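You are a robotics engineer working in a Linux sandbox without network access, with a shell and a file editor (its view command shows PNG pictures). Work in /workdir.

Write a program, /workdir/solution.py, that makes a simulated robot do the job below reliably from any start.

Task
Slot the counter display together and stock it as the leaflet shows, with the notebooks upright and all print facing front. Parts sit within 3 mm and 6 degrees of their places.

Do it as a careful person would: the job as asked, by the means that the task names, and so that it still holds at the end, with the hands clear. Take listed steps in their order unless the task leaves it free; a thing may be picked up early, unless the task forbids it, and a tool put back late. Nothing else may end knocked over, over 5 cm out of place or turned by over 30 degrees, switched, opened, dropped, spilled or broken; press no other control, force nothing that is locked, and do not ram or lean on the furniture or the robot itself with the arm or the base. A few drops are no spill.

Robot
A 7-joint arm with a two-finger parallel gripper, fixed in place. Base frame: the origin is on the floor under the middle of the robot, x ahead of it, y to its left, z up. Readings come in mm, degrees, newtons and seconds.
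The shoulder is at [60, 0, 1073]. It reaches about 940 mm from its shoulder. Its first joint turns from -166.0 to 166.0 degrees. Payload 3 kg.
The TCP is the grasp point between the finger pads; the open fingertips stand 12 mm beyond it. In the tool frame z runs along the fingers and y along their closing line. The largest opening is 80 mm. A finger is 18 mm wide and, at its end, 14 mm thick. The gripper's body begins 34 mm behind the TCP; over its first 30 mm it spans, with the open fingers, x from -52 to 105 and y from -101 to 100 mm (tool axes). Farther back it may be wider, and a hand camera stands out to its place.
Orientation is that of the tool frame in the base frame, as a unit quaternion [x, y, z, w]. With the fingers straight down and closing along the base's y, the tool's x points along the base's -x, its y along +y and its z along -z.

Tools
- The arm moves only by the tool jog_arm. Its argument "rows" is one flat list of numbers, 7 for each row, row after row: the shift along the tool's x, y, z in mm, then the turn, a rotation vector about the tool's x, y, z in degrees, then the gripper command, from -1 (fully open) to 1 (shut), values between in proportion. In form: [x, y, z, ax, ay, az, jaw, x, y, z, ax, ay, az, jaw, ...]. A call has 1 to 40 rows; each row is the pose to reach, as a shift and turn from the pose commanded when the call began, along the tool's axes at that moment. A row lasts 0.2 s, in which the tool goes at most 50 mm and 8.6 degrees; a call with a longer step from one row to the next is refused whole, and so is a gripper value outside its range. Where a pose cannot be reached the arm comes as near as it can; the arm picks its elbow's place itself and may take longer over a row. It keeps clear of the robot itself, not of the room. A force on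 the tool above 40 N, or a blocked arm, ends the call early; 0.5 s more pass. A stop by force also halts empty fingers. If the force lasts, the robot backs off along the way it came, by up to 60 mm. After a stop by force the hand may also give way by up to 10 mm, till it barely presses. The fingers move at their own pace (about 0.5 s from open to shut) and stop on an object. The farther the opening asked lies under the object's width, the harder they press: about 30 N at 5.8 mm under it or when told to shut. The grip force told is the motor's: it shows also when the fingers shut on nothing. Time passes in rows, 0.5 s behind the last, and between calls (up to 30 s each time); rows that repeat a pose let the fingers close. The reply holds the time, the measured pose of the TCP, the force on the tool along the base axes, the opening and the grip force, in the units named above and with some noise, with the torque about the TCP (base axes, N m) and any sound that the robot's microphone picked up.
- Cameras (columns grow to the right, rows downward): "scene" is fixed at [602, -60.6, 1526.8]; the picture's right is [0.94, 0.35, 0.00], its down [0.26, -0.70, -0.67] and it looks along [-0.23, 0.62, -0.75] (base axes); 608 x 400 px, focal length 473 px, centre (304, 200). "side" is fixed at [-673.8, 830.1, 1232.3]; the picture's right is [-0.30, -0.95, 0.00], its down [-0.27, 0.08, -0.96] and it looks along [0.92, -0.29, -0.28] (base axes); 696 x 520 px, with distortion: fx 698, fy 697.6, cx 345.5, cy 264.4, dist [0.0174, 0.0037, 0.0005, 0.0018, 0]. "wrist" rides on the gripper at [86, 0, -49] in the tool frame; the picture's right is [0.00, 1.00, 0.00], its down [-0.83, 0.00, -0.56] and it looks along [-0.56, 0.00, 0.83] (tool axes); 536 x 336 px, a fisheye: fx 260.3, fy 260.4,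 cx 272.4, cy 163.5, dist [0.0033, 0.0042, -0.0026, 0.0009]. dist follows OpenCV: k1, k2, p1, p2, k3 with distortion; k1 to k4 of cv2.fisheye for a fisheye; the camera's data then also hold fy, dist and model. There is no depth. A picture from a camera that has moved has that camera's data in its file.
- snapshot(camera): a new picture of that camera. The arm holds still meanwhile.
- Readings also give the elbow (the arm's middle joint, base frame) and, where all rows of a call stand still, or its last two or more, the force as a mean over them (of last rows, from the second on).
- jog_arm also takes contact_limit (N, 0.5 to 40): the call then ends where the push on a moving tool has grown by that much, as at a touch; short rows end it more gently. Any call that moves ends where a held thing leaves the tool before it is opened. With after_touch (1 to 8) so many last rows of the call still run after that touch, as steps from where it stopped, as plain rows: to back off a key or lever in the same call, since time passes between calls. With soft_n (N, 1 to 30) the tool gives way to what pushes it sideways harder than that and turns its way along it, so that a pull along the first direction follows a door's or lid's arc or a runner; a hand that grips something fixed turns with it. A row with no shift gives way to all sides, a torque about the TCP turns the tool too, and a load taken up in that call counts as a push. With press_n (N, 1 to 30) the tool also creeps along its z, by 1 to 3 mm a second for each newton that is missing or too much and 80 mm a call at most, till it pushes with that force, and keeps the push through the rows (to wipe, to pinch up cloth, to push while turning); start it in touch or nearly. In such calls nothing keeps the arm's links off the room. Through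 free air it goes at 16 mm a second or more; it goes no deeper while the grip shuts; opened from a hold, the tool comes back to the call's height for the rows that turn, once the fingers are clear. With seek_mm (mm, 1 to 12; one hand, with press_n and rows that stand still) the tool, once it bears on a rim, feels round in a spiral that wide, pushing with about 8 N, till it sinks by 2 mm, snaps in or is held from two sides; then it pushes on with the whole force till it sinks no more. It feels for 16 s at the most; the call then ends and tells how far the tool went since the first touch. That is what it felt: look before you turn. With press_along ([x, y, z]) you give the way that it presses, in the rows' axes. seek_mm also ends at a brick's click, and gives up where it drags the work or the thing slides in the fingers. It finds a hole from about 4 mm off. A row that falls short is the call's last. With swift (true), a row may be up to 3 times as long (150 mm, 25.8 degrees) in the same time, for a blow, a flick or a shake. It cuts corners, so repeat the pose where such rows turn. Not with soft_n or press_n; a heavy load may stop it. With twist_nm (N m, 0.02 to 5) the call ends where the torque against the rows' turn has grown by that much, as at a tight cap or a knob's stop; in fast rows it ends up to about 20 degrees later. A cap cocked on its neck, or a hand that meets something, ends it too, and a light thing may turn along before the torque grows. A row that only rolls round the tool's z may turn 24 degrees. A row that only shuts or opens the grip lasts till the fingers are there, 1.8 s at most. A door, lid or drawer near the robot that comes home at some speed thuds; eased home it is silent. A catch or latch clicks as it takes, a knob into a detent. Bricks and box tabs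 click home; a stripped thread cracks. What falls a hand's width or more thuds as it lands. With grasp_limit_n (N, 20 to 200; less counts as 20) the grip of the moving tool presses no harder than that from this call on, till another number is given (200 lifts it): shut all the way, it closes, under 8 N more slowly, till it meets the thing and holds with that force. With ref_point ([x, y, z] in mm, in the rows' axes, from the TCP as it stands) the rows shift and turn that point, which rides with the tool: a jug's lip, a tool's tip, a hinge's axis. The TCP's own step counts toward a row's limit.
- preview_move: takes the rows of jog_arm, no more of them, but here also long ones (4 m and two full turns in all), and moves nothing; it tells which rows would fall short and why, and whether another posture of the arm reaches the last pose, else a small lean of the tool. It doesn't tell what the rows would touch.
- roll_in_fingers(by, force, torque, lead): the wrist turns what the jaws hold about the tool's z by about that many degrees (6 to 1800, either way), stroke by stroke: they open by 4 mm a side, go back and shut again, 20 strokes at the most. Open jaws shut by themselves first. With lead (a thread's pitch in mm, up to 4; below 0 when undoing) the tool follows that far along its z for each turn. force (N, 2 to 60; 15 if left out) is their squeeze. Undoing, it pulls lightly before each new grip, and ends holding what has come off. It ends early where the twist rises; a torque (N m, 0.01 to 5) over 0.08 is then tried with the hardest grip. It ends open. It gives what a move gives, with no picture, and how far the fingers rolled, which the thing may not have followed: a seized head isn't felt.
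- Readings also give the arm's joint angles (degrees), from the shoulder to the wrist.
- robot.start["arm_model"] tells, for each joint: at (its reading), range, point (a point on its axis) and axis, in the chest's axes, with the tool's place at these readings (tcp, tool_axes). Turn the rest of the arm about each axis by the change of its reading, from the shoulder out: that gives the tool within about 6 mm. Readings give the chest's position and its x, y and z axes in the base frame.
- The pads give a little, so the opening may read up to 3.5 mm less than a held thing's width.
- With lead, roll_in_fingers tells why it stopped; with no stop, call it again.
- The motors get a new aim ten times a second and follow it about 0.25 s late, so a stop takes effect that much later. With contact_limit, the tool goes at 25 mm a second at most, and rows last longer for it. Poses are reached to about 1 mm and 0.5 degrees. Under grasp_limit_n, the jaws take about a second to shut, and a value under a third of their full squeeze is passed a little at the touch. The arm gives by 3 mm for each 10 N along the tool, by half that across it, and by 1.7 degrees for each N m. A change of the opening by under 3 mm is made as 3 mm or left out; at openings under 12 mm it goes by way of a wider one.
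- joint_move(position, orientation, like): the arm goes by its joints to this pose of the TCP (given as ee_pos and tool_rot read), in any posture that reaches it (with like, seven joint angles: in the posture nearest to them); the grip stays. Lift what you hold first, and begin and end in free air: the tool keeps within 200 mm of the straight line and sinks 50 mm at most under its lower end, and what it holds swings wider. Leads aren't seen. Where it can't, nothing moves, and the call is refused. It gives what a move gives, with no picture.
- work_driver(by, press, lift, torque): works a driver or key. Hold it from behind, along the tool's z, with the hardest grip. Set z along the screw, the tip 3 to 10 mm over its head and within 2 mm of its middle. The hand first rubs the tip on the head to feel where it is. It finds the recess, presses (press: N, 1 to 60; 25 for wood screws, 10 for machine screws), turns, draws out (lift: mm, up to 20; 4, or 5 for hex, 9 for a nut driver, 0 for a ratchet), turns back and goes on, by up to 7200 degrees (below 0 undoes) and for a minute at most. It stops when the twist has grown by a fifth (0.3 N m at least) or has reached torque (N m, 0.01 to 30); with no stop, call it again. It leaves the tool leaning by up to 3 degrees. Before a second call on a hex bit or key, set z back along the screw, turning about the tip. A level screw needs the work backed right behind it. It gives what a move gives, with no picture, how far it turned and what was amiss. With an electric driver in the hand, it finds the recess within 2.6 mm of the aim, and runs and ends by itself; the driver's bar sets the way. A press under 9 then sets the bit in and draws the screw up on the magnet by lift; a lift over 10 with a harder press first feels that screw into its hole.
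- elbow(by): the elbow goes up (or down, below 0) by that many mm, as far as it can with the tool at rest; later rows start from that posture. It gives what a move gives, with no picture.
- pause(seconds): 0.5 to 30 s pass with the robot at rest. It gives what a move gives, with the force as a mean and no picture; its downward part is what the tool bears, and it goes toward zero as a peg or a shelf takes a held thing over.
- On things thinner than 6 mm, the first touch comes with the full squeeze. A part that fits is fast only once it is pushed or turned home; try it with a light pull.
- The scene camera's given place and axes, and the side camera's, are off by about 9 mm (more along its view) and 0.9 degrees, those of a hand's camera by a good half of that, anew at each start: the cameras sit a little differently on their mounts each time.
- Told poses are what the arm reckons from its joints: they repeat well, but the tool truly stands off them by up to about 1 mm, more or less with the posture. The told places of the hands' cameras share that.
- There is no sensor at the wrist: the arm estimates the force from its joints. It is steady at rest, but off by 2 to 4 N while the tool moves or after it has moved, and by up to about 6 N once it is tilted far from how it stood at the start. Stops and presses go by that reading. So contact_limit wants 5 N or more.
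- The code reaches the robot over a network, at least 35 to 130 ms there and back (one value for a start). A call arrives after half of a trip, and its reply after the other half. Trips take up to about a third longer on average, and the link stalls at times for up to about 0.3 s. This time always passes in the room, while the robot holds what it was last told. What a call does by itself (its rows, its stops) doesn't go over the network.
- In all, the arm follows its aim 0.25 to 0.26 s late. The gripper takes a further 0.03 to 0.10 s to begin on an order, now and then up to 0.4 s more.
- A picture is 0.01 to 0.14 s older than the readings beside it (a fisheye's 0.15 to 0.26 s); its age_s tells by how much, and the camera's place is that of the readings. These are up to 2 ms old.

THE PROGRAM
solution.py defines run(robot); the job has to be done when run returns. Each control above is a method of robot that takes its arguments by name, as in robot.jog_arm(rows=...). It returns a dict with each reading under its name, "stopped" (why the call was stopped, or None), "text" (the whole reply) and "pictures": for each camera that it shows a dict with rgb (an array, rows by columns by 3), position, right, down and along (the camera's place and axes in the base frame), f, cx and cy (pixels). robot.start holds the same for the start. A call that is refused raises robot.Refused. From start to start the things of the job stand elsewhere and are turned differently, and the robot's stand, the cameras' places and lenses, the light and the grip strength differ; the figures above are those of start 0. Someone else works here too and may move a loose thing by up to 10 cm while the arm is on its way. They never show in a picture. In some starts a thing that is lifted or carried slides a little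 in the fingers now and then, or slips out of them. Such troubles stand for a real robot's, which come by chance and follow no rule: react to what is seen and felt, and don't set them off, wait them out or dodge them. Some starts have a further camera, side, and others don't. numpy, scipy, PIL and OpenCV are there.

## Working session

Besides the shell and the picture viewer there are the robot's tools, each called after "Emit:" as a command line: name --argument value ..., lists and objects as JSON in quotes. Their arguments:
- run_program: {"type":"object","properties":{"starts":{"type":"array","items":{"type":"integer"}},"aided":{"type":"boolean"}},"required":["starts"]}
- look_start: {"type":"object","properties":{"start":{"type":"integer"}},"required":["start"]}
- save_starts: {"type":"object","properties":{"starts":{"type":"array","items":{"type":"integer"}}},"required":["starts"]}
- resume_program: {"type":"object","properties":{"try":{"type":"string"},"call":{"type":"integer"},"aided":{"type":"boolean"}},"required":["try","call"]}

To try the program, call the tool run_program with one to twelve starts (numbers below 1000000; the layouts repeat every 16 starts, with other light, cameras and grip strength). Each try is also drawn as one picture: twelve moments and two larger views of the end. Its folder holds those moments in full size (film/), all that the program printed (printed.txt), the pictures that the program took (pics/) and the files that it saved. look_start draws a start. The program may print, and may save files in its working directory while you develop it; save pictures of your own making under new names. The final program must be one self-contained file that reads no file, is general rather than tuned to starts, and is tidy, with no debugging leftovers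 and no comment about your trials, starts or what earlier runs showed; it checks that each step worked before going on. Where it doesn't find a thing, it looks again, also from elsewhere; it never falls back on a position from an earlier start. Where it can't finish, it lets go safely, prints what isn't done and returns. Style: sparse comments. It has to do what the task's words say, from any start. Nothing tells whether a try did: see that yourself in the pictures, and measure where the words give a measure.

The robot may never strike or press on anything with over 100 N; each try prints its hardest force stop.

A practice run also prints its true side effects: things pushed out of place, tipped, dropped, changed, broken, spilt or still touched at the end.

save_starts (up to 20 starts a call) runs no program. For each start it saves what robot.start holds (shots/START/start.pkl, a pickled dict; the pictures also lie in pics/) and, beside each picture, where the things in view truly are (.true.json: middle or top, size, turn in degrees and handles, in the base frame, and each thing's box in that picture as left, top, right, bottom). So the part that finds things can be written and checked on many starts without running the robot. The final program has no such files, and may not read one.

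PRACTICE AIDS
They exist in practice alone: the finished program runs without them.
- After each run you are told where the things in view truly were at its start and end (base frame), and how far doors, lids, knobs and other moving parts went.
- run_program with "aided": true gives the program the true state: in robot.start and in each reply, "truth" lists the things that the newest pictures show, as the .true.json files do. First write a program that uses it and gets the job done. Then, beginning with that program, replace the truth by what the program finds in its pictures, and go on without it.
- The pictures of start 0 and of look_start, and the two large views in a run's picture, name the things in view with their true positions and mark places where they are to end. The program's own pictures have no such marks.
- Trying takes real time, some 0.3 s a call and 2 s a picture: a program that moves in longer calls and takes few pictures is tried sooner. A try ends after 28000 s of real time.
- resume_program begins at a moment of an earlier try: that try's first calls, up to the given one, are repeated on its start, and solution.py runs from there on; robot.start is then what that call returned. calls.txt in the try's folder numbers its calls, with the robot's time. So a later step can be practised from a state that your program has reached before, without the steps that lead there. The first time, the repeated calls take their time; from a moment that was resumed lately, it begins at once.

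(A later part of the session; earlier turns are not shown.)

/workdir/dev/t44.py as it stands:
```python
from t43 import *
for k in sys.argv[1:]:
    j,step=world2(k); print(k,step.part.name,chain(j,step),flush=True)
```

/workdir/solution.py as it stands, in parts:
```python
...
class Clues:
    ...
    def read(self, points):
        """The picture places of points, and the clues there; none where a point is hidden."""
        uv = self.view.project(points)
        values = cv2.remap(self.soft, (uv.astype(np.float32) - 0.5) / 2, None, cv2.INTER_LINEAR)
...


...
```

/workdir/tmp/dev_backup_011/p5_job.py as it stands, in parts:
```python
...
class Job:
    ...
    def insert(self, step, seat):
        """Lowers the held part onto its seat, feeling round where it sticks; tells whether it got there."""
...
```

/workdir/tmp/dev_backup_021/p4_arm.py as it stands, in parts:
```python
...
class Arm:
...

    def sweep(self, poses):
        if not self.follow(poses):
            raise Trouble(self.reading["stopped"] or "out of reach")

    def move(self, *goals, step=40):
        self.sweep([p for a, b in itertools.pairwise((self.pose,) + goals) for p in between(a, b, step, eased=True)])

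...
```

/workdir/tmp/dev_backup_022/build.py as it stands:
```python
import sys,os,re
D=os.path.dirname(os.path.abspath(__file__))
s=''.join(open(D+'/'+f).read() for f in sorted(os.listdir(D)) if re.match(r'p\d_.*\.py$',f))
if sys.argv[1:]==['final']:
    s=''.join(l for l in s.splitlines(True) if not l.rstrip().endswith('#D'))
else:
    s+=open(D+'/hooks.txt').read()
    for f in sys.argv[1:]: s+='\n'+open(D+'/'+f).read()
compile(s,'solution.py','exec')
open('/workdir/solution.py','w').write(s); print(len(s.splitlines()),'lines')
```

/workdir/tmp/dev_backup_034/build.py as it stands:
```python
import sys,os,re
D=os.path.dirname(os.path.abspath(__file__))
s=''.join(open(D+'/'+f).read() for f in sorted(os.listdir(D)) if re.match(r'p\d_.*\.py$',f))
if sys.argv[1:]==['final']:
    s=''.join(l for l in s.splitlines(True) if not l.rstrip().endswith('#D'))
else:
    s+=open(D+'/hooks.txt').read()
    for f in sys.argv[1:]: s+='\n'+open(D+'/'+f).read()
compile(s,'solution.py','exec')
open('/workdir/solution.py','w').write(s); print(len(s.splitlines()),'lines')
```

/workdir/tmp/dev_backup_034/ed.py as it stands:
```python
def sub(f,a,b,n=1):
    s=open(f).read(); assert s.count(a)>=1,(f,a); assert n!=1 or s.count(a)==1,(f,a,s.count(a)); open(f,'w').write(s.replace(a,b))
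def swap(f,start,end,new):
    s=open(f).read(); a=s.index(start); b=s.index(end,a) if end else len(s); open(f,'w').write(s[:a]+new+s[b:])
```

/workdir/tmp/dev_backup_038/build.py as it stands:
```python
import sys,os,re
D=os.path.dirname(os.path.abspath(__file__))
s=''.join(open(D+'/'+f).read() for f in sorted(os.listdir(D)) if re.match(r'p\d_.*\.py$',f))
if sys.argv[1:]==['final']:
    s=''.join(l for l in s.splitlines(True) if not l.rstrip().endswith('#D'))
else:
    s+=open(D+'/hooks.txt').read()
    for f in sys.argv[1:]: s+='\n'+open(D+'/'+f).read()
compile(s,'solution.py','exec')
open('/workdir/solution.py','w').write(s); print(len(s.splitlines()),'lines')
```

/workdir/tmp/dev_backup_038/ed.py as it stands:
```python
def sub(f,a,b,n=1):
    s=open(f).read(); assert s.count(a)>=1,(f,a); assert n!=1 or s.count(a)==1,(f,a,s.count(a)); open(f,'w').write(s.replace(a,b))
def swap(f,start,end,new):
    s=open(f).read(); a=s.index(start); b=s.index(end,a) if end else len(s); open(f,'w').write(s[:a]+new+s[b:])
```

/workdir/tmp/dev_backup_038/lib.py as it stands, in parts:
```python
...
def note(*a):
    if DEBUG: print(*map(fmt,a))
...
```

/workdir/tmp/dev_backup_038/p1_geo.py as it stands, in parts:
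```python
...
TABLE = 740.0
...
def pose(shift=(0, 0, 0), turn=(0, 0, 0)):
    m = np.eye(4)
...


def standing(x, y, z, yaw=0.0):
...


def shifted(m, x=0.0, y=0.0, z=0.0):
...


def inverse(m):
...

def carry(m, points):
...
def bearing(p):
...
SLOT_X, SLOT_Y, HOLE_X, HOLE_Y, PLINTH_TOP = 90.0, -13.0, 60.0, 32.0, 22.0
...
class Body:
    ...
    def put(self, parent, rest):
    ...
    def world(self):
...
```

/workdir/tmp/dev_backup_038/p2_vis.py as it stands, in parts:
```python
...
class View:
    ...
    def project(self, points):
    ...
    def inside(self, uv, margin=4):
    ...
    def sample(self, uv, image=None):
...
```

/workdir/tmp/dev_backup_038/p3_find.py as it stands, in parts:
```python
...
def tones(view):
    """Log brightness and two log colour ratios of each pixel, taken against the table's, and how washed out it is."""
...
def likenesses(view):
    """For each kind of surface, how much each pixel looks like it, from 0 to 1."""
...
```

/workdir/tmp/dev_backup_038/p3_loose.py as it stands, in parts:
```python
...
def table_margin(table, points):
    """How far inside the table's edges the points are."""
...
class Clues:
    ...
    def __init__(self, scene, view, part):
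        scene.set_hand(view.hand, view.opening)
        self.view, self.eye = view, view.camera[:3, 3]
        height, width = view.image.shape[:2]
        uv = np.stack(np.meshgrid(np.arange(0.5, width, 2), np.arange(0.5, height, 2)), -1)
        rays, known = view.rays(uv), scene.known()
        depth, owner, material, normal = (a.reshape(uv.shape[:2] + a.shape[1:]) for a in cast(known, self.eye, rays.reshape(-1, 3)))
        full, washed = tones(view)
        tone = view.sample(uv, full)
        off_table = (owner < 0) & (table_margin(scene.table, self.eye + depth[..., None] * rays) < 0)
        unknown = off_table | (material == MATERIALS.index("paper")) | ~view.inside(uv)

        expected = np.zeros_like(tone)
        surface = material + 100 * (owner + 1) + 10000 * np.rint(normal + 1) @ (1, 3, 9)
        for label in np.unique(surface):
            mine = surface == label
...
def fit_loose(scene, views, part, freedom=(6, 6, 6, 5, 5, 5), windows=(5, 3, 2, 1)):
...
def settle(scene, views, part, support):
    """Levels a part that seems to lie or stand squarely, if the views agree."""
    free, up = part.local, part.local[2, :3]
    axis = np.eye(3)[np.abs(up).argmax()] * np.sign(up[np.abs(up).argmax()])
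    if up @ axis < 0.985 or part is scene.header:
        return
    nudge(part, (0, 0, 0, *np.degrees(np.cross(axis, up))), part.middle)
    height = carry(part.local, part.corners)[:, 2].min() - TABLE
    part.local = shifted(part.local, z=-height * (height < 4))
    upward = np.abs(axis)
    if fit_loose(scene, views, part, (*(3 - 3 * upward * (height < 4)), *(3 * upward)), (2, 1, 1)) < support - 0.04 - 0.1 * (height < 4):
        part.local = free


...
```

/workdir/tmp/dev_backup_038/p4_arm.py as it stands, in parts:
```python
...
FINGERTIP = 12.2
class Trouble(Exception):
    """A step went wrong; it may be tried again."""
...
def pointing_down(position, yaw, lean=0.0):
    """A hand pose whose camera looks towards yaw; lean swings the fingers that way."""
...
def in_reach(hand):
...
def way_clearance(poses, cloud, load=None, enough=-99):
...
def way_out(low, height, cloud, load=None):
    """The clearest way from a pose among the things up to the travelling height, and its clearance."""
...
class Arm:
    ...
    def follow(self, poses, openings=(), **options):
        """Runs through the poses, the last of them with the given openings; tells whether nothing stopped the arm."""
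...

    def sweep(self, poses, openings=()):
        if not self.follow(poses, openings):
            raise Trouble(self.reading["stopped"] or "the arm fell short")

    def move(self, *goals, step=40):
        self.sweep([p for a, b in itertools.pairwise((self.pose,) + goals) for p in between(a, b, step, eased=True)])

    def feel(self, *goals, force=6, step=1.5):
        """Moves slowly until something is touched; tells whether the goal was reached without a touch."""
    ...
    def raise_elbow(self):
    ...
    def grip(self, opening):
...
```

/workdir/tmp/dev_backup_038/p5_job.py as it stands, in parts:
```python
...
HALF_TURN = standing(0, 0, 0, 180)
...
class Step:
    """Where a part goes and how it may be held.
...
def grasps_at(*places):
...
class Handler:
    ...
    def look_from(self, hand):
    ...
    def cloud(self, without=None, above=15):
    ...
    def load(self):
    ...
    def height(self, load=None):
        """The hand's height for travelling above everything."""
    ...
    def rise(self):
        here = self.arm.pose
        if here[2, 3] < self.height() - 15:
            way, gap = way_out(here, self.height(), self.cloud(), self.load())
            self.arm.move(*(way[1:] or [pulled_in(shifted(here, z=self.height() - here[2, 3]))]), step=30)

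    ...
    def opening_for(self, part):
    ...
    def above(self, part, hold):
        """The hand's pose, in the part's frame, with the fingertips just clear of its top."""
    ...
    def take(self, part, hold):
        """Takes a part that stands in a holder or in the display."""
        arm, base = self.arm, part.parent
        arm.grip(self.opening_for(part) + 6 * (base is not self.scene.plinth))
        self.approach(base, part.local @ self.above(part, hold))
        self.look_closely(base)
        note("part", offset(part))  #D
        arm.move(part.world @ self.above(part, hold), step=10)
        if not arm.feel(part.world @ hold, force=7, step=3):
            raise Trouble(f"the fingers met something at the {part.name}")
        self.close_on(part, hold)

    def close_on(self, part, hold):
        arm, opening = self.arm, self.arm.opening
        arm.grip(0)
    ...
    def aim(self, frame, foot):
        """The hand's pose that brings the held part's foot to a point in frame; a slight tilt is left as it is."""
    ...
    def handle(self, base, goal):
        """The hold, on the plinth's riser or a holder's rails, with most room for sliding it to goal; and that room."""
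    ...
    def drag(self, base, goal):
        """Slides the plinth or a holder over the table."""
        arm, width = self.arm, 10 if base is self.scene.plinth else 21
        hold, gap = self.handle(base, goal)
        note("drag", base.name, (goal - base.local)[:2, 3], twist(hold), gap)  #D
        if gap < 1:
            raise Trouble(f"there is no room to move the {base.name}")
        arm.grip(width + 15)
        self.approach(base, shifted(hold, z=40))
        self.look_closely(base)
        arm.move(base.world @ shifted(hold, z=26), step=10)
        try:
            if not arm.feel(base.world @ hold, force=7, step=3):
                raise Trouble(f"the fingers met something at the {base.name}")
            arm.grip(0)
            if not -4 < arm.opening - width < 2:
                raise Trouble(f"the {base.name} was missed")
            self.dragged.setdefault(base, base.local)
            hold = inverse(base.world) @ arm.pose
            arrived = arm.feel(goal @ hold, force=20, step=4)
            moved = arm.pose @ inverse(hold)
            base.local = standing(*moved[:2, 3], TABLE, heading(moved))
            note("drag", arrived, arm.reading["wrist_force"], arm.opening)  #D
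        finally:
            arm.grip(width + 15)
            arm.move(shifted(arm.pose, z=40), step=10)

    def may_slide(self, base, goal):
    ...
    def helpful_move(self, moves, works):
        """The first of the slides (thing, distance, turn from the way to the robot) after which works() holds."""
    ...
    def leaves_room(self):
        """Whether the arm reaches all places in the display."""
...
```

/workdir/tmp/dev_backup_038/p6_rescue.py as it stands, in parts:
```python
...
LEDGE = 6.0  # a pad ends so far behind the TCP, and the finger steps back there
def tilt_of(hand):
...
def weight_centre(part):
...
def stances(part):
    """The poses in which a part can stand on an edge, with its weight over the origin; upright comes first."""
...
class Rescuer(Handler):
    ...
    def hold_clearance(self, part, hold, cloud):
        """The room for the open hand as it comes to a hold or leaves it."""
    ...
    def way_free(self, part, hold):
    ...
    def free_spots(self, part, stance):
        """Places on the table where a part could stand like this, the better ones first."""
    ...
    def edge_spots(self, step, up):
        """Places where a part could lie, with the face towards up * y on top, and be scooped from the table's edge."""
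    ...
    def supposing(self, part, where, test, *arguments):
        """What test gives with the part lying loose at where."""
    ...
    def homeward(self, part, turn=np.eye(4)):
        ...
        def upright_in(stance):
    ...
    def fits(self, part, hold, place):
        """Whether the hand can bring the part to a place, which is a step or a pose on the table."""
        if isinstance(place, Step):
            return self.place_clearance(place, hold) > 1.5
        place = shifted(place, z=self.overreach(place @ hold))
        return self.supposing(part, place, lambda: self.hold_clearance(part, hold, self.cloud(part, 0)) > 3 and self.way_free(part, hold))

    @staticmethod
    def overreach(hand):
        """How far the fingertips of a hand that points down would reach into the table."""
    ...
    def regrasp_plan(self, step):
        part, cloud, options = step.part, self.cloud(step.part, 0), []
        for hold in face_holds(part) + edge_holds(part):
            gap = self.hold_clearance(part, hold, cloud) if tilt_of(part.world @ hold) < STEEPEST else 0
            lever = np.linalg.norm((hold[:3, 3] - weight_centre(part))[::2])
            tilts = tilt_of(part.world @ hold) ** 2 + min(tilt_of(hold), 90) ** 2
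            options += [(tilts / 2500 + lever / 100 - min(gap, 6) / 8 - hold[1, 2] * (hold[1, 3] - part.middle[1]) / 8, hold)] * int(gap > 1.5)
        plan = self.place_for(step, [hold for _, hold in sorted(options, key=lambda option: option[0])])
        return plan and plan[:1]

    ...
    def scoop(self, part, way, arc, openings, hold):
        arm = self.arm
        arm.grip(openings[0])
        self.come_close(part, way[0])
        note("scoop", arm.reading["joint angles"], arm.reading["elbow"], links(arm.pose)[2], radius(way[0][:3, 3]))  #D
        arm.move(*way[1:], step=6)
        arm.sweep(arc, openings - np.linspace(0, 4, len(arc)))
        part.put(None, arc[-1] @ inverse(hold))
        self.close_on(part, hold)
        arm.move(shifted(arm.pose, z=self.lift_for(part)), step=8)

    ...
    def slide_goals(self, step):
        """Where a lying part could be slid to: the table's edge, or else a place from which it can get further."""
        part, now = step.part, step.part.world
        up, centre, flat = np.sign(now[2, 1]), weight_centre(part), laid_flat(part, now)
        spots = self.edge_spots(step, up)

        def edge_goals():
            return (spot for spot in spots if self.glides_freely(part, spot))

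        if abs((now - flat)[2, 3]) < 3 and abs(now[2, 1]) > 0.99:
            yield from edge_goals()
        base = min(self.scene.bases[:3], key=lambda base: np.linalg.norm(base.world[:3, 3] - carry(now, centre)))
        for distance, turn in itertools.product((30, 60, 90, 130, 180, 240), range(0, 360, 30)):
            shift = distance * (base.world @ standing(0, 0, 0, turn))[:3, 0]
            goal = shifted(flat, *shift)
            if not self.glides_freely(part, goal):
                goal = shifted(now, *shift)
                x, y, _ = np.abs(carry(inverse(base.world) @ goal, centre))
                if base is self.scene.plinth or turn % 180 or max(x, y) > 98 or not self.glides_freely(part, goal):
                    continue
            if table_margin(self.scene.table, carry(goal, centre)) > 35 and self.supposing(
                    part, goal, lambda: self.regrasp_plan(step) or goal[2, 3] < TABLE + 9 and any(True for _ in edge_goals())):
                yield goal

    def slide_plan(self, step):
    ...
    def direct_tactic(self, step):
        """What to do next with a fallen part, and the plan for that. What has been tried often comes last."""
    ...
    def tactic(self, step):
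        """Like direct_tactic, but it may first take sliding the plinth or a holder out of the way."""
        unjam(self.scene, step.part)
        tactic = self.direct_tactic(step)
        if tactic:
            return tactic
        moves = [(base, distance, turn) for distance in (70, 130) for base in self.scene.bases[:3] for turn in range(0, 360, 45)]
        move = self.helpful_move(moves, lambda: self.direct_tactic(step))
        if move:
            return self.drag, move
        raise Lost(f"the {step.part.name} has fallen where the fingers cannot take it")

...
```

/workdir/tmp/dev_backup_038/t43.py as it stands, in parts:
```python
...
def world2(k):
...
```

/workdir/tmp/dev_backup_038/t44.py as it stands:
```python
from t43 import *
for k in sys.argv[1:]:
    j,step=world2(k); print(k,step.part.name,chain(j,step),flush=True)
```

View /workdir/tmp/a.png

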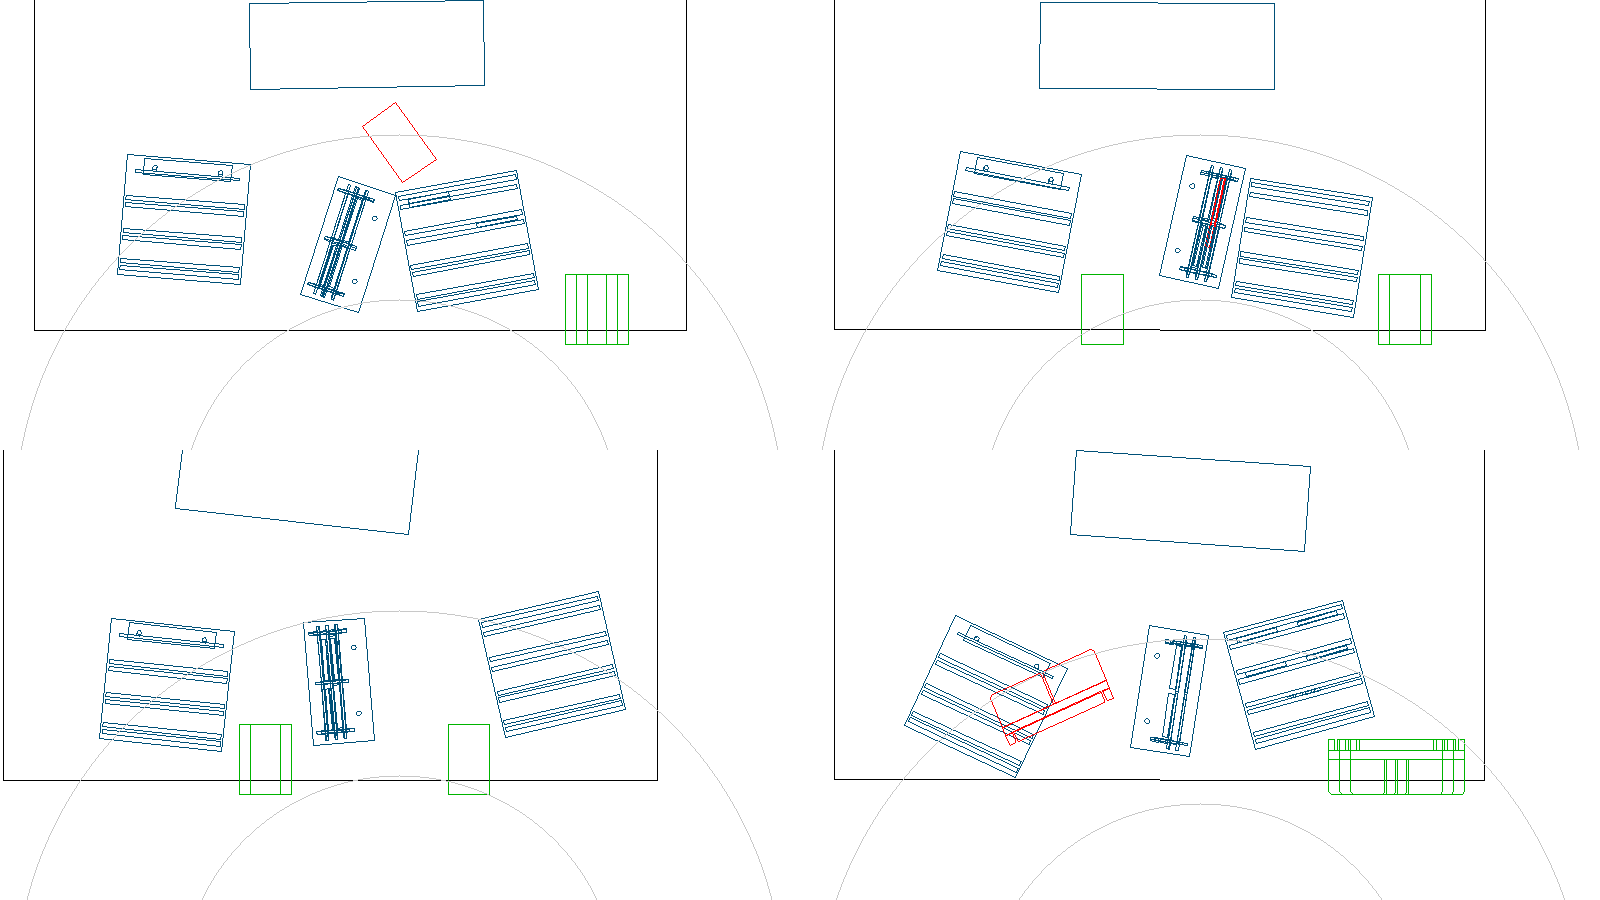

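```bash
cd /workdir/dev; grep -v "^choose\|^fit\|^track" ../runs/038_start132/notes.txt | tail -42 | cut -c1-200; tail -32 ../runs/038_start132/calls.txt | cut -c1-300 | head -12;  grep -v "^choose\|^fit\|^track" ../runs/038_start129/notes.txt | awk '/X drop black/{f=1} f' | grep -v "^look\|^travel\|^way\|^elbow" | cut -c1-200 | head -70
```

```text
taken [-1.50 -0.44 0.36 0.20 0.52 -0.30] 34.60 [164.60 -24.00 -125.20 144.30 78.00 -15.60 -2.60]
travel 176.35 2 2
stop out of reach [497.10 243.50 915.80] [-3.10 1.50 0.20]
trouble the arm fell short
===== black notebook 1061.20
travel 176.35 2 2
stop out of reach [497.80 243.10 917.10] [-3.70 1.20 -0.70]
trouble the arm fell short
===== black notebook 1063.50
travel 177.03 2 2
stop out of reach [498.40 244.10 918.00] [-4.20 1.40 0.10]
trouble the arm fell short
===== black notebook 1065.80
travel 177.94 2 2
stop out of reach [498.60 244.10 918.40] [-2.40 2.10 -1.10]
trouble the arm fell short
===== black notebook 1068.10
travel 178.34 2 2
stop out of reach [500.30 244.70 917.20] [-3.20 2.10 -1.10]
trouble the arm fell short
===== black notebook 1070.40
travel 177.14 2 2
stop out of reach [500.90 245.30 918.00] [-2.30 1.80 -1.20]
trouble the arm fell short
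===== black notebook 1072.70
travel 177.95 2 2
stop out of reach [501.70 245.70 919.70] [-2.20 0.60 -0.50]
trouble the arm fell short
===== black notebook 1075.00
travel 179.66 2 2
stop out of reach [502.30 246.40 920.40] [-2.90 0.90 -0.30]
trouble the arm fell short
===== black notebook 1077.30
travel 180.37 2 2
stop out of reach [503.20 246.50 921.80] [-4.20 1.60 -0.80]
trouble the arm fell short
travel 181.77 2 2
stop out of reach [504.00 246.60 923.00] [-4.00 2.60 -1.00]
stop stopped in row 24: the force on the tool changed by as much as was asked; the commanded pose now lies on the row's line, as far along as the tool got [503.60 246.00 833.10] [-2.80 0.10 0.50]
stop stopped in row 3: the force on the tool changed by as much as was asked; the commanded pose now lies on the row's line, as far along as the tool got [503.60 245.90 833.10] [-2.40 0.40 0.70]
stop out of reach [502.30 245.30 933.50] [-1.90 0.50 1.00]
end 488 calls 106 pictures 1100.00 s; real 1297.05 cpu 164.83
457 1040.4 s snapshot
458 1044.7 s jog_arm
459 1044.7 s snapshot
460 1048.9 s jog_arm
461 1054.5 s jog_arm
462 1055.6 s jog_arm
463 1058.2 s jog_arm
464 1059.6 s jog_arm
465 1061.2 s jog_arm
466 1062.5 s jog_arm
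467 1063.5 s jog_arm
468 1064.8 s jog_arm
X drop black notebook [507.00 401.60 1049.40] shot 62
trouble the black notebook has slipped out of the fingers
===== black notebook 718.20
loose 1.77 0.86 [-0.00 1.00 0.00] [687.28 379.65 744.05]
TRUTH 66 blue notebook off [0.90 0.30 -0.50] tilt 0
edge [-0.00 -0.13 0.00 0.00 0.00 -0.29] 343.83 134.91
plan drag [-0.00 1.00 0.00] [687.27 379.60 744.05] [538.45 219.56 740.00 0.00 -0.00 -54.10]
drag book holder [-63.05 30.41] [0.00 -90.00 23.00 180.00 -0.00 0.00] 10.00
drag True [0.90 -0.50 -1.00] 20.90
expected 0.84 [1.91 0.33 -0.37 -0.47 -0.92 -0.40]
plan slide [-0.00 1.00 0.00] [687.13 380.69 744.05] [3.00 16.25 51.50 0.00 127.28 -127.28]
close 0.98
slid [677.00 383.20 760.70] [-1.50 -2.40 8.10]
slid [731.40 307.30 761.10] [-1.10 -1.00 8.00]
slid [788.10 227.10 760.70] [-1.80 0.50 8.70]
slid [815.90 187.60 760.70] [-3.00 -0.50 6.90]
expected 0.87 [-1.54 0.35 -0.92 -0.05 0.03 0.67]
plan slide [0.00 1.00 0.00] [826.10 184.05 744.05] [3.00 16.25 51.50 0.00 127.28 -127.28]
close 0.99
slid [816.10 186.50 760.80] [-1.60 -1.20 8.00]
slid [762.80 147.50 760.70] [3.00 -0.20 7.40]
slid [708.90 102.60 760.70] [2.50 0.10 7.50]
slid [659.40 55.50 760.70] [2.40 -1.00 8.20]
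slid [607.90 7.20 760.80] [2.20 -0.20 7.20]
expected 0.85 [-19.46 0.18 2.30 0.22 17.35 -0.07]
plan slide [0.00 1.00 0.00] [599.86 0.88 744.05] [3.00 16.25 63.50 90.00 0.00 0.00]
TRUTH 91 black notebook off [-0.20 -0.10 0.30] tilt 90
TRUTH 92 side board off [2.00 2.70 -0.10] tilt 2
close 0.95
slid [602.10 1.70 760.90] [-0.30 -1.50 6.80]
slid [601.60 -0.30 760.70] [-0.10 -2.90 9.30]
slid [601.40 -0.50 760.70] [4.10 -1.90 5.10]
expected 0.79 [-2.85 1.13 1.54 -0.05 0.52 -0.56]
plan scoop [0.00 1.00 0.00] [597.76 -0.27 744.05] 
TRUTH 98 side board off [1.80 -0.20 0.00] tilt 2; divider off [2.10 2.00 -0.50] tilt 0; green notebook off [1.30 2.60 -0.50] tilt 0; blue notebook off [2.70 2.20 -0.50] tilt 0; header off [-4.80 2.00 
close 0.96
scoop [-2.50 24.10 1.70 134.70 75.40 17.00 -208.80] [264.00 -6.00 1328.10] [261.70 -12.99 1330.05] 507.79
stop stopped in row 20: the held thing left the tool; the commanded pose is now the measured one [598.60 4.40 830.40] [0.80 -0.60 -1.30]
trouble stopped in row 20: the held thing left the tool; the commanded pose is now the measured one
===== black notebook 1063.90
expected 0.03 [2.41 -5.22 -11.66 -4.00 -3.26 13.37]
loose 0.73 0.73 [-0.00 1.00 -0.00] [410.01 360.66 760.51]
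heard 462 [heard: thud]
stop stopped in row 10: the held thing left the tool; the commanded pose is now the measured one [610.90 148.90 1067.00] [0.80 -1.80 -1.80]
trouble stopped in row 10: the held thing left the tool; the commanded pose is now the measured one
===== black notebook 1104.20
TRUTH 103 board holder off [-4.30 1.00 0.00] tilt 0
expected 0.12 [-8.02 -1.01 1.79 -5.70 3.29 -11.35]
loose 0.89 0.89 [0.01 0.01 1.00] [420.02 340.33 825.94]
end 477 calls 107 pictures 1157.90 s; real 1433.46 cpu 259.99
```

```bash
cd /workdir/dev; cat t33.py; cat > /tmp/e1.py <<'E'
import sys; sys.path.insert(0,'/workdir/dev')
from ed import *
sub('p5_job.py','''        arm.grip(self.opening_for(part) + 6 * (base is not self.scene.plinth))''','''        arm.grip(self.opening_for(part) + 12 * (base is not self.scene.plinth))''')
sub('p5_job.py','''        if not arm.feel(part.world @ hold, force=7, step=3):
            raise Trouble(f"the fingers met something at the {part.name}")
        self.close_on(part, hold)
''','''        if not arm.feel(part.world @ hold, force=7, step=3):
            arm.move(part.world @ self.above(part, hold), step=10)
            part.put(None, part.world)
            raise Trouble(f"the fingers met something at the {part.name}")
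        self.close_on(part, hold)
''')
sub('p6_rescue.py','''        arm.sweep(arc, openings - np.linspace(0, 4, len(arc)))
        part.put(None, arc[-1] @ inverse(hold))
''','''        openings = openings - np.linspace(0, 4, len(arc))
        for _ in range(3):  # the arm stops whenever the part shifts between the fingers
            reached = np.argmin([np.linalg.norm(hand - arm.pose) for hand in arc])
            if arm.follow(arc[reached:], openings[reached:]):
                break
        part.put(None, arm.pose @ inverse(hold))
''')
sub('p4_arm.py','''        if not self.follow(poses, openings):
            raise Trouble(self.reading["stopped"] or "the arm fell short")
''','''        if not self.follow(poses):
            reason = self.reading["stopped"] or "the arm fell short"
            self.raise_elbow()
            raise Trouble(reason)
''')
sub('p4_arm.py','def sweep(self, poses, openings=()):','def sweep(self, poses):')
E
python /tmp/e1.py; grep -n "sweep(" p*.py
```

```text
# offline rescue planning chains on the cached worlds: t33.py ids
from lib import *
import lib,pickle; lib.DEBUG=False
try: TB=pickle.load(open('/workdir/tmp/tables.pkl','rb'))
except Exception: TB={}
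def table_of(run):
    if run not in TB:
        sc,v=replay(run,8); L=v.lens; keep=L.local
        sv=[replay(run,j,Scene(),L)[1] for j in range(3)]; L.local=keep
        TB[run]=table_top(sc,sv); pickle.dump(TB,open('/workdir/tmp/tables.pkl','wb'))
    return TB[run]
def job_of(sc):
    class A: held=None
    j=J0(sc); j.arm=A(); j.steps=leaflet_steps(sc); j.done=[]; j.tried=[]; j.dragged={}
    fresh=Scene(); B=fresh.bases
    j.homes={p:(sc.bases[B.index(q.parent)],q.rest) for p,q in zip(sc.parts,fresh.parts)}; j.homes[sc.boards[2]]=j.homes[sc.boards[0]]
    sc.hand.local=None
    return j
def load_world(w):
    sc=Scene(); B=sc.bases+sc.parts
    for b,(p,l,r) in zip(B,w['state']): b.parent=None if p is None else B[p]; b.local=l; b.rest=r
    sc.table=table_of(w['run']); j=job_of(sc); part=B[w['part']]
    return j,[s for s in j.steps if s.part is part][0]
def chain(j,step):
    part=step.part; o=''
    for _ in range(8):
        t=time.time()
        if j.is_ready(step): return o+' READY '+(part.parent.name if part.parent else '')
        try: action,plan=j.tactic(step)
        except Lost: return o+' LOST %.0fs'%(time.time()-t)
        j.tried.append((step,action)); o+=' '+action.__name__
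        if action==j.drag:
            o+='(%s %.0f) %.0fs;'%(plan[0].name,np.linalg.norm(plan[0].local-plan[1]),time.time()-t); plan[0].local=plan[1]; continue
        plan=plan[1:]
        if action==j.slide: o+='(%.0f mm, tilt %.0f)'%(np.linalg.norm(carry(plan[2],part.middle)-carry(part.world,part.middle)),tilt_of(part.world@plan[0])); part.put(None,plan[2])
        else:
            hold=plan[-1]; hand=plan[0][-1] if action==j.scoop else part.world@hold
            o+='(w%.0f tilt %.0f r%.0f)'%(width(part,hold),tilt_of(hand),radius(hand[:3,3]))
            j.scene.hand.local=hand; part.put(j.scene.hand,inverse(hold)); j.arm.held=part
            r=j.place_for(step,[hold]); j.arm.held=None; j.scene.hand.local=None
            if not r: return o+' NOWHERE'
            m=r[1].base.world@r[1].seat if isinstance(r[1],Step) else r[1]
            o+='->%s tilt %.0f'%('groove' if isinstance(r[1],Step) else 'flat' if abs(m[2,1])>.9 else 'upright' if m[2,2]>.9 else 'sideways',tilt_of(m@hold)); part.put(None,m)
        o+=' %.0fs;'%(time.time()-t)
    return o+' ...'
if __name__=='__main__':
    W=pickle.load(open('/workdir/tmp/worlds.pkl','rb'))
    ids=range(int(sys.argv[1]),int(sys.argv[2])) if len(sys.argv)>2 else map(int,sys.argv[1].split(','))
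    for k in ids:
        if k in W:
            j,step=load_world(W[k]); print(k,step.part.name,step.part.local[2,:3],end=''); print(chain(j,step),flush=True)
p4_arm.py:199:    def sweep(self, poses):
p4_arm.py:206:        self.sweep([p for a, b in itertools.pairwise((self.pose,) + goals) for p in between(a, b, step, eased=True)])
p5_job.py:84:        self.arm.sweep(crossing(self.arm.pose, hand))
p5_job.py:206:        self.arm.sweep(across)
```

```bash
cd /workdir/dev; cat > /tmp/e2.py <<'E'
import sys; sys.path.insert(0,'/workdir/dev')
from ed import *
swap('p4_arm.py','    def sweep(self, poses):','    def move(self','''    def sweep(self, poses):
        if self.follow(poses):
            return
        if self.reading["stopped"]:
            raise Trouble(self.reading["stopped"])
        self.raise_elbow()
        raise Trouble("the arm fell short")

''')
sub('p5_job.py','self.opening_for(part) + 12 * (base is not self.scene.plinth))','self.opening_for(part) + 12)')
sub('p5_job.py','"""Takes a part that stands in a holder or in the display."""','"""Takes a part that stands in a holder."""')
sub('p6_rescue.py','(30, 60, 90, 130, 180, 240)','(30, 60, 90, 130, 180, 240, 320)')
sub('p6_rescue.py','for distance in (70, 130) for','for distance in (70, 130, 200) for')
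E
python /tmp/e2.py; sed -n 195,212p p4_arm.py; python -c "
import pickle; print(list(pickle.load(open('/workdir/tmp/worlds2.pkl','rb'))))"; (timeout 560 python t44.py 126 & timeout 560 python t44.py 135; wait)
```

```text
                note("stop", stopped or "out of reach", self.reading["ee_pos"], self.reading["wrist_force"])  #D
                return False
        return True

    def sweep(self, poses):
        if self.follow(poses):
            return
        if self.reading["stopped"]:
            raise Trouble(self.reading["stopped"])
        self.raise_elbow()
        raise Trouble("the arm fell short")

    def move(self, *goals, step=40):
        self.sweep([p for a, b in itertools.pairwise((self.pose,) + goals) for p in between(a, b, step, eased=True)])

    def feel(self, *goals, force=6, step=1.5):
        """Moves slowly until something is touched; tells whether the goal was reached without a touch."""
        way = [p for a, b in itertools.pairwise((self.pose,) + goals) for p in between(a, b, step)]
['117', '119', '121', '122', '118', '115', '126', '129', '132', '135']
135 tall cross board  drag(board holder 200) 65s; slide(42 mm, tilt 18) 4s; slide(161 mm, tilt 0) 5s; scoop(w4 tilt 24 r553)->upright tilt 0 4s; READY 
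126 red notebook  LOST 173s
```

```bash
cd /workdir/dev; cat > t45.py <<'E'
from t43 import *
j,step=world2(sys.argv[1]); part=step.part; sc=j.scene
for base in sc.bases[:2]:
  for distance in (130,200):
    for turn in range(0,360,45):
        start,a=base.local,np.radians(bearing(base.local[:3,3])+turn)
        goal=shifted(start,-distance*np.cos(a),-distance*np.sin(a))
        if not j.may_slide(base,goal): continue
        h=j.handle(base,goal)[1]
        base.local=goal
        sp=j.edge_spots(step,np.sign(part.world[2,1]))
        goals=list(itertools.islice(j.slide_goals(step),12))
        print(base.name,distance,turn,'handle %.1f'%h,'room',j.leaves_room(),'spots',len(sp),'goals',[int(np.linalg.norm((g-part.world)[:3,3])) for g in goals],bool(j.slide_plan(step)),flush=True)
        base.local=start
E
timeout 560 python t45.py 126
```

```text
book holder 130 45 handle 10.0 room True spots 2 goals [319] False
book holder 130 90 handle 10.0 room True spots 1 goals [] False
book holder 130 135 handle 10.0 room True spots 10 goals [] False
book holder 200 90 handle 10.0 room True spots 1 goals [] False
book holder 200 135 handle 10.0 room True spots 12 goals [60, 90, 130] True
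```

```bash
cd /workdir/dev; sed -i 's/for base in self.scene.bases\[:3\] for turn in range(0, 360, 45)\]/for base in self.scene.bases[:3] for turn in range(0, 360, 30)]/' p6_rescue.py; grep -n "range(0, 360, 30)\]" p6_rescue.py; (timeout 570 python t44.py 126 & timeout 570 python t44.py 117 121 122; wait)
```

```text
478:        moves = [(base, distance, turn) for distance in (70, 130, 200) for base in self.scene.bases[:3] for turn in range(0, 360, 30)]
126 red notebook  LOST 322s
```

```bash
cd /workdir/dev; pgrep -af "t44|t45" ; grep -n "def tactic" -A 14 p6_rescue.py; grep -n "def helpful_move" -A 14 p5_job.py; diff -rq . ../tmp/dev_backup_038 | head
```

```text
472:    def tactic(self, step):
473-        """Like direct_tactic, but it may first take sliding the plinth or a holder out of the way."""
474-        unjam(self.scene, step.part)
475-        tactic = self.direct_tactic(step)
476-        if tactic:
477-            return tactic
478-        moves = [(base, distance, turn) for distance in (70, 130, 200) for base in self.scene.bases[:3] for turn in range(0, 360, 30)]
479-        move = self.helpful_move(moves, lambda: self.direct_tactic(step))
480-        if move:
481-            return self.drag, move
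482-        raise Lost(f"the {step.part.name} has fallen where the fingers cannot take it")
483-
484-    def rescue(self, step):
485-        """Brings a part that is held badly, or has fallen, to where it can be taken as usual."""
486-        part = step.part
529:    def helpful_move(self, moves, works):
530-        """The first of the slides (thing, distance, turn from the way to the robot) after which works() holds."""
531-        for base, distance, turn in moves:
532-            start, a = base.local, np.radians(bearing(base.local[:3, 3]) + turn)
533-            short, goal = (shifted(start, -d * np.cos(a), -d * np.sin(a)) for d in (distance - 5, distance))
534-            free = self.may_slide(base, goal)
535-            for base.local in (short, goal):
536-                free = free and (base is not self.scene.plinth or self.leaves_room()) and works()
537-            base.local = start
538-            if free and self.handle(base, goal)[1] > 2:
539-                return base, goal
540-
541-    def make_room(self, plan, step):
542-        """Gives what plan finds for the step, first sliding something out of the way or nearer if need be."""
543-        moves = list(itertools.product(filter(None, [step.part.parent]), range(25, 146, 20), (0, 25, -25, 50, -50)))
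Only in .: all8.sh
Only in .: fits.pkl
Files ./p4_arm.py and ../tmp/dev_backup_038/p4_arm.py differ
Files ./p5_job.py and ../tmp/dev_backup_038/p5_job.py differ
Files ./p6_rescue.py and ../tmp/dev_backup_038/p6_rescue.py differ
Only in .: s14.pkl
Only in .: s14b.pkl
Only in .: t45.py
```

```bash
cd /workdir/dev; sed -i 's/for base in self.scene.bases\[:3\] for turn in range(0, 360, 30)\]/for base in self.scene.bases[:3] for turn in range(0, 360, 45)]/' p6_rescue.py; python build.py final; cat > lint.py <<'E'
import ast,re,collections
src=open('/workdir/solution.py').read(); tree=ast.parse(src)
for f in ast.walk(tree):
    if isinstance(f,ast.FunctionDef):
        st={n.id for n in ast.walk(f) if isinstance(n,ast.Name) and isinstance(n.ctx,ast.Store)}|{a.arg for a in f.args.args}
        ld={n.id for n in ast.walk(f) if isinstance(n,ast.Name) and isinstance(n.ctx,ast.Load)}
        u=st-ld-{'_','self'}
        if u: print('unused local',f.name,f.lineno,u)
words=collections.Counter(re.findall(r'[A-Za-z_]\w*',src))
for n in ast.walk(tree):
    if isinstance(n,(ast.FunctionDef,ast.ClassDef)) and words[n.name]<2: print('unused def',n.name)
    if isinstance(n,ast.Attribute) and isinstance(n.ctx,ast.Store) and words[n.attr]<2: print('unused attr',n.attr)
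for n in tree.body:
    if isinstance(n,ast.Assign):
        for m in ast.walk(n):
            if isinstance(m,ast.Name) and isinstance(m.ctx,ast.Store) and words[m.id]<2: print('unused const',m.id)
    if isinstance(n,(ast.Import,ast.ImportFrom)):
        for a in n.names:
            if words[a.asname or a.name]<2: print('unused import',a.name)
print('note' , words['note'], 'truth', words['truth'], 'open', len(re.findall(r'\bopen\(',src)))
print('long lines',sum(len(l)>140 for l in src.splitlines()), max(map(len,src.splitlines())))
E
python lint.py; awk 'length>135{print FILENAME":"FNR": "length}' p[1-7]_*.py | wc -l
```

```text
2214 lines
unused local candidates 585 {'layer'}
unused local __init__ 708 {'washed'}
unused local rise 1292 {'gap'}
unused local drag 1584 {'arrived'}
note 0 truth 0 open 0
long lines 10 149
21
```

```bash
cd /workdir/dev; cat > /tmp/e3.py <<'E'
import sys; sys.path.insert(0,'/workdir/dev')
from ed import *
sub('p3_loose.py','full, washed = tones(view)','full = tones(view)[0]')
sub('p5_job.py','way, gap = way_out(here, self.height(), self.cloud(), self.load())','way = way_out(here, self.height(), self.cloud(), self.load())[0]')
sub('p5_job.py','arrived = arm.feel(goal @ hold, force=20, step=4)','arm.feel(goal @ hold, force=20, step=4)')
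sub('p5_job.py','note("drag", arrived, arm.reading','note("drag", arm.reading["stopped"], arm.reading')
E
python /tmp/e3.py; awk 'length>132 && !/#D$/ {print FILENAME":"FNR": "$0}' p[1-7]_*.py
```

```text
p3_loose.py:23:     return sum(view.sample(uv, likenesses(view)["table"] - 0.5) * view.inside(uv) for view in views for uv in [view.project(points)])
p3_loose.py:90:         edge = np.dstack([strength ** 2, xx - yy, 2 * xy]) / strength[..., None] ** 2 * ((strength - 0.03) / 0.07).clip(0, 1)[..., None]
p3_loose.py:154:     places[:500] = rng.normal(carry(last, middle), 15, (500, 3)) * (1, 1, 0) + np.outer(TABLE + middle[2] + rng.uniform(0, 40, 500), (0, 0, 1))
p3_loose.py:155:     for keep, sigma, stride, rounds in ((6000, 4, 14, 1), (1500, 4, 12, 14), (400, 2.5, 7, 30), (120, 1.3, 4, 60), (40, 0.7, 2, 80)):
p3_loose.py:182:     for view, (side, label, cover) in itertools.product(views, ((-1, (14, 20, 26, 32), (-24, -16, -8, 0)), (1, (-6, 0, 4, 10), (-26, -20, 24, 30)))):
p3_loose.py:207:     if fit_loose(scene, views, part, (*(3 - 3 * upward * (height < 4)), *(3 * upward)), (2, 1, 1)) < support - 0.04 - 0.1 * (height < 4):
p5_job.py:51:         steps.append(Step(side, plinth, standing(s * SLOT_X, SLOT_Y, 8, 90), 14, (0, -5.5 * s), grasps_at((8, 88), (14, 100)), "slot"))
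p5_job.py:61:         steps.append(Step(books[colour], plinth, seat, (82, 74)[row], (np.sign(x) * 10, 3 * row), grasps_at((2, (100, 111)[row]), (2, 111))))
p5_job.py:374:             self.arm.feel(*[self.aim(frame, foot) for foot in ((x, 1.3, z + 4), (x, 1.3, z - 3), (x, 0.3, z - 8), (x, 0.3, z - 24))], force=9)
p5_job.py:557:         return all(any(in_reach(step.base.world @ step.seat @ pose((0, 0, z)) @ turn @ hold) for hold in step.grasps for turn in step.turns)
p6_rescue.py:113:     for axis, side, share, tilt, x, z in itertools.product((0, 2), (1, -1), (1, 0.6), (0, 25, -25, 45, -45), (0, 25, -25, 50, -50), (0, 12, -12)):
p6_rescue.py:144:     arc = [shifted(last, *carry(m, rest) + opening / 2 * across + LEDGE * last[:3, 2] - last[:3, 3]) for m, opening in zip(raised, openings)]
p6_rescue.py:194:         views = [self.look_from(edge @ pointing_down((x, -70, 340), -90 + turn, -25)) for x, turn in ((-250, -90), (100, 90), (350, 90))]
p6_rescue.py:249:         merit = room.clip(0, 55) - 0.04 * np.linalg.norm(spots[:, :3, 3] - here, axis=1) + np.random.default_rng(0).uniform(0, 15, len(room))
p6_rescue.py:262:         return [spot for _, spot in sorted(spots, key=lambda option: -option[0]) if self.supposing(part, spot, self.scoop_plan, step)]
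p6_rescue.py:300:         yield upright_in(np.eye(4)), lambda: [self.homeward(part, turn) for turn in (np.eye(4), HALF_TURN)] + [step] * (part is self.scene.header)
p6_rescue.py:302:             yield upright_in(stance), lambda: (m for m in self.free_spots(part, stance) if self.supposing(part, m, self.choose, step)[0] > 3)
p6_rescue.py:313:         return self.supposing(part, place, lambda: self.hold_clearance(part, hold, self.cloud(part, 0)) > 3 and self.way_free(part, hold))
p6_rescue.py:335:             options += [(tilts / 2500 + lever / 100 - min(gap, 6) / 8 - hold[1, 2] * (hold[1, 3] - part.middle[1]) / 8, hold)] * int(gap > 1.5)
p6_rescue.py:426:                 if (table_margin(self.scene.table, carry(goal @ hold, (0, 0, FINGERTIP))) > 4 and way_clearance(hands, cloud, enough=2) > 2
p6_rescue.py:441:             if not arm.follow([shifted(hand, z=(here - hand)[2, 3]) for hand in stretch], press_n=8, press_along=(-here[2, :3]).tolist()):
p6_rescue.py:478:         moves = [(base, distance, turn) for distance in (70, 130, 200) for base in self.scene.bases[:3] for turn in range(0, 360, 45)]
```

```bash
cd /workdir/dev; cat > /tmp/e4.py <<'E'
import sys; sys.path.insert(0,'/workdir/dev')
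from ed import *
f='p3_loose.py'
sub(f,'''    return sum(view.sample(uv, likenesses(view)["table"] - 0.5) * view.inside(uv) for view in views for uv in [view.project(points)])
''','''    places = [view.project(points) for view in views]
    return sum(view.sample(uv, likenesses(view)["table"] - 0.5) * view.inside(uv) for view, uv in zip(views, places))
''')
sub(f,'''        edge = np.dstack([strength ** 2, xx - yy, 2 * xy]) / strength[..., None] ** 2 * ((strength - 0.03) / 0.07).clip(0, 1)[..., None]
''','''        gain = ((strength - 0.03) / 0.07).clip(0, 1) / strength ** 2
        edge = np.dstack([strength ** 2, xx - yy, 2 * xy]) * gain[..., None]
''')
sub(f,'''    places[:500] = rng.normal(carry(last, middle), 15, (500, 3)) * (1, 1, 0) + np.outer(TABLE + middle[2] + rng.uniform(0, 40, 500), (0, 0, 1))
    for keep, sigma, stride, rounds in ((6000, 4, 14, 1), (1500, 4, 12, 14), (400, 2.5, 7, 30), (120, 1.3, 4, 60), (40, 0.7, 2, 80)):
''','''    places[:500] = rng.normal(carry(last, middle), 15, (500, 3))
    places[:500, 2] = TABLE + middle[2] + rng.uniform(0, 40, 500)
    stages = (6000, 4, 14, 1), (1500, 4, 12, 14), (400, 2.5, 7, 30), (120, 1.3, 4, 60), (40, 0.7, 2, 80)
    for keep, sigma, stride, rounds in stages:
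''')
sub(f,'''    for view, (side, label, cover) in itertools.product(views, ((-1, (14, 20, 26, 32), (-24, -16, -8, 0)), (1, (-6, 0, 4, 10), (-26, -20, 24, 30)))):
''','''    faces = (-1, (14, 20, 26, 32), (-24, -16, -8, 0)), (1, (-6, 0, 4, 10), (-26, -20, 24, 30))
    for view, (side, label, cover) in itertools.product(views, faces):
''')
sub(f,'''    height = carry(part.local, part.corners)[:, 2].min() - TABLE
    part.local = shifted(part.local, z=-height * (height < 4))
    upward = np.abs(axis)
    if fit_loose(scene, views, part, (*(3 - 3 * upward * (height < 4)), *(3 * upward)), (2, 1, 1)) < support - 0.04 - 0.1 * (height < 4):
''','''    height = carry(part.local, part.corners)[:, 2].min() - TABLE
    grounded, upward = height < 4, np.abs(axis)
    part.local = shifted(part.local, z=-height * grounded)
    freedom = *(3 - 3 * upward * grounded), *(3 * upward)
    if fit_loose(scene, views, part, freedom, (2, 1, 1)) < support - 0.04 - 0.1 * grounded:
''')
f='p5_job.py'
sub(f,'''        steps.append(Step(side, plinth, standing(s * SLOT_X, SLOT_Y, 8, 90), 14, (0, -5.5 * s), grasps_at((8, 88), (14, 100)), "slot"))
''','''        steps.append(Step(side, plinth, standing(s * SLOT_X, SLOT_Y, 8, 90), 14, (0, -5.5 * s),
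                          grasps_at((8, 88), (14, 100)), "slot"))
''')
sub(f,'''        steps.append(Step(books[colour], plinth, seat, (82, 74)[row], (np.sign(x) * 10, 3 * row), grasps_at((2, (100, 111)[row]), (2, 111))))
''','''        steps.append(Step(books[colour], plinth, seat, (82, 74)[row], (np.sign(x) * 10, 3 * row),
                          grasps_at((2, (100, 111)[row]), (2, 111))))
''')
sub(f,'''            self.arm.feel(*[self.aim(frame, foot) for foot in ((x, 1.3, z + 4), (x, 1.3, z - 3), (x, 0.3, z - 8), (x, 0.3, z - 24))], force=9)
''','''            feet = (x, 1.3, z + 4), (x, 1.3, z - 3), (x, 0.3, z - 8), (x, 0.3, z - 24)
            self.arm.feel(*[self.aim(frame, foot) for foot in feet], force=9)
''')
sub(f,'''        return all(any(in_reach(step.base.world @ step.seat @ pose((0, 0, z)) @ turn @ hold) for hold in step.grasps for turn in step.turns)
''','''        return all(any(in_reach(step.base.world @ step.seat @ pose((0, 0, z)) @ turn @ hold)
                       for hold in step.grasps for turn in step.turns)
''')
f='p6_rescue.py'
sub(f,'''    for axis, side, share, tilt, x, z in itertools.product((0, 2), (1, -1), (1, 0.6), (0, 25, -25, 45, -45), (0, 25, -25, 50, -50), (0, 12, -12)):
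''','''    for axis, side, share, tilt, x, z in itertools.product(
            (0, 2), (1, -1), (1, 0.6), (0, 25, -25, 45, -45), (0, 25, -25, 50, -50), (0, 12, -12)):
''')
sub(f,'''    arc = [shifted(last, *carry(m, rest) + opening / 2 * across + LEDGE * last[:3, 2] - last[:3, 3]) for m, opening in zip(raised, openings)]
''','''    arc = [shifted(last, *carry(m, rest) + opening / 2 * across + LEDGE * last[:3, 2] - last[:3, 3])
           for m, opening in zip(raised, openings)]
''')
sub(f,'''        views = [self.look_from(edge @ pointing_down((x, -70, 340), -90 + turn, -25)) for x, turn in ((-250, -90), (100, 90), (350, 90))]
''','''        views = [self.look_from(edge @ pointing_down((x, -70, 340), yaw, -25)) for x, yaw in ((-250, -180), (100, 0), (350, 0))]
''')
sub(f,'''        merit = room.clip(0, 55) - 0.04 * np.linalg.norm(spots[:, :3, 3] - here, axis=1) + np.random.default_rng(0).uniform(0, 15, len(room))
''','''        variety = np.random.default_rng(0).uniform(0, 15, len(room))
        merit = room.clip(0, 55) - 0.04 * np.linalg.norm(spots[:, :3, 3] - here, axis=1) + variety
''')
sub(f,'''        return [spot for _, spot in sorted(spots, key=lambda option: -option[0]) if self.supposing(part, spot, self.scoop_plan, step)]
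''','''        spots.sort(key=lambda option: -option[0])
        return [spot for _, spot in spots if self.supposing(part, spot, self.scoop_plan, step)]
''')
sub(f,'''        yield upright_in(np.eye(4)), lambda: [self.homeward(part, turn) for turn in (np.eye(4), HALF_TURN)] + [step] * (part is self.scene.header)
        for stance in stances(part)[:1]:
            yield upright_in(stance), lambda: (m for m in self.free_spots(part, stance) if self.supposing(part, m, self.choose, step)[0] > 3)
''','''        def can_go_on(spot):
            return self.supposing(part, spot, self.choose, step)[0] > 3

        seats = [self.homeward(part, turn) for turn in (np.eye(4), HALF_TURN)] + [step] * (part is self.scene.header)
        yield upright_in(np.eye(4)), lambda: seats
        for stance in stances(part)[:1]:
            yield upright_in(stance), lambda: filter(can_go_on, self.free_spots(part, stance))
''')
sub(f,'''        place = shifted(place, z=self.overreach(place @ hold))
        return self.supposing(part, place, lambda: self.hold_clearance(part, hold, self.cloud(part, 0)) > 3 and self.way_free(part, hold))
''','''        return self.supposing(part, shifted(place, z=self.overreach(place @ hold)),
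                              lambda: self.hold_clearance(part, hold, self.cloud(part, 0)) > 3 and self.way_free(part, hold))
''')
sub(f,'''            lever = np.linalg.norm((hold[:3, 3] - weight_centre(part))[::2])
            tilts = tilt_of(part.world @ hold) ** 2 + min(tilt_of(hold), 90) ** 2
            options += [(tilts / 2500 + lever / 100 - min(gap, 6) / 8 - hold[1, 2] * (hold[1, 3] - part.middle[1]) / 8, hold)] * int(gap > 1.5)
''','''            if gap > 1.5:
                lever = np.linalg.norm((hold[:3, 3] - weight_centre(part))[::2])
                tilts = tilt_of(part.world @ hold) ** 2 + min(tilt_of(hold), 90) ** 2
                depth = hold[1, 2] * (hold[1, 3] - part.middle[1])
                options.append((tilts / 2500 + lever / 100 - min(gap, 6) / 8 - depth / 8, hold))
''')
sub(f,'''                if (table_margin(self.scene.table, carry(goal @ hold, (0, 0, FINGERTIP))) > 4 and way_clearance(hands, cloud, enough=2) > 2
''','''                if (table_margin(self.scene.table, carry(goal @ hold, (0, 0, FINGERTIP))) > 4
                        and way_clearance(hands, cloud, enough=2) > 2
''')
sub(f,'''            if not arm.follow([shifted(hand, z=(here - hand)[2, 3]) for hand in stretch], press_n=8, press_along=(-here[2, :3]).tolist()):
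''','''            level = [shifted(hand, z=(here - hand)[2, 3]) for hand in stretch]
            if not arm.follow(level, press_n=8, press_along=(-here[2, :3]).tolist()):
''')
sub(f,'''        moves = [(base, distance, turn) for distance in (70, 130, 200) for base in self.scene.bases[:3] for turn in range(0, 360, 45)]
        move = self.helpful_move(moves, lambda: self.direct_tactic(step))
''','''        moves = itertools.product(self.scene.bases[:3], (70, 130, 200), range(0, 360, 45))
        move = self.helpful_move(sorted(moves, key=lambda move: move[1]), lambda: self.direct_tactic(step))
''')
E
python /tmp/e4.py; python build.py final; python lint.py; timeout 400 python t44.py 135 129; python build.py x4.txt
```

```text
2236 lines
unused local candidates 585 {'layer'}
note 0 truth 0 open 0
long lines 0 132
135 tall cross board  drag(board holder 200) 71s; slide(42 mm, tilt 18) 4s; slide(161 mm, tilt 0) 5s; scoop(w4 tilt 24 r553)->upright tilt 0 4s; READY 
129 black notebook  regrasp(w8 tilt 15 r609)->sideways tilt 15 5s; regrasp(w8 tilt 0 r610)->sideways tilt 0 7s; regrasp(w8 tilt 30 r681)->groove tilt 60 3s; READY book holder
2408 lines
```

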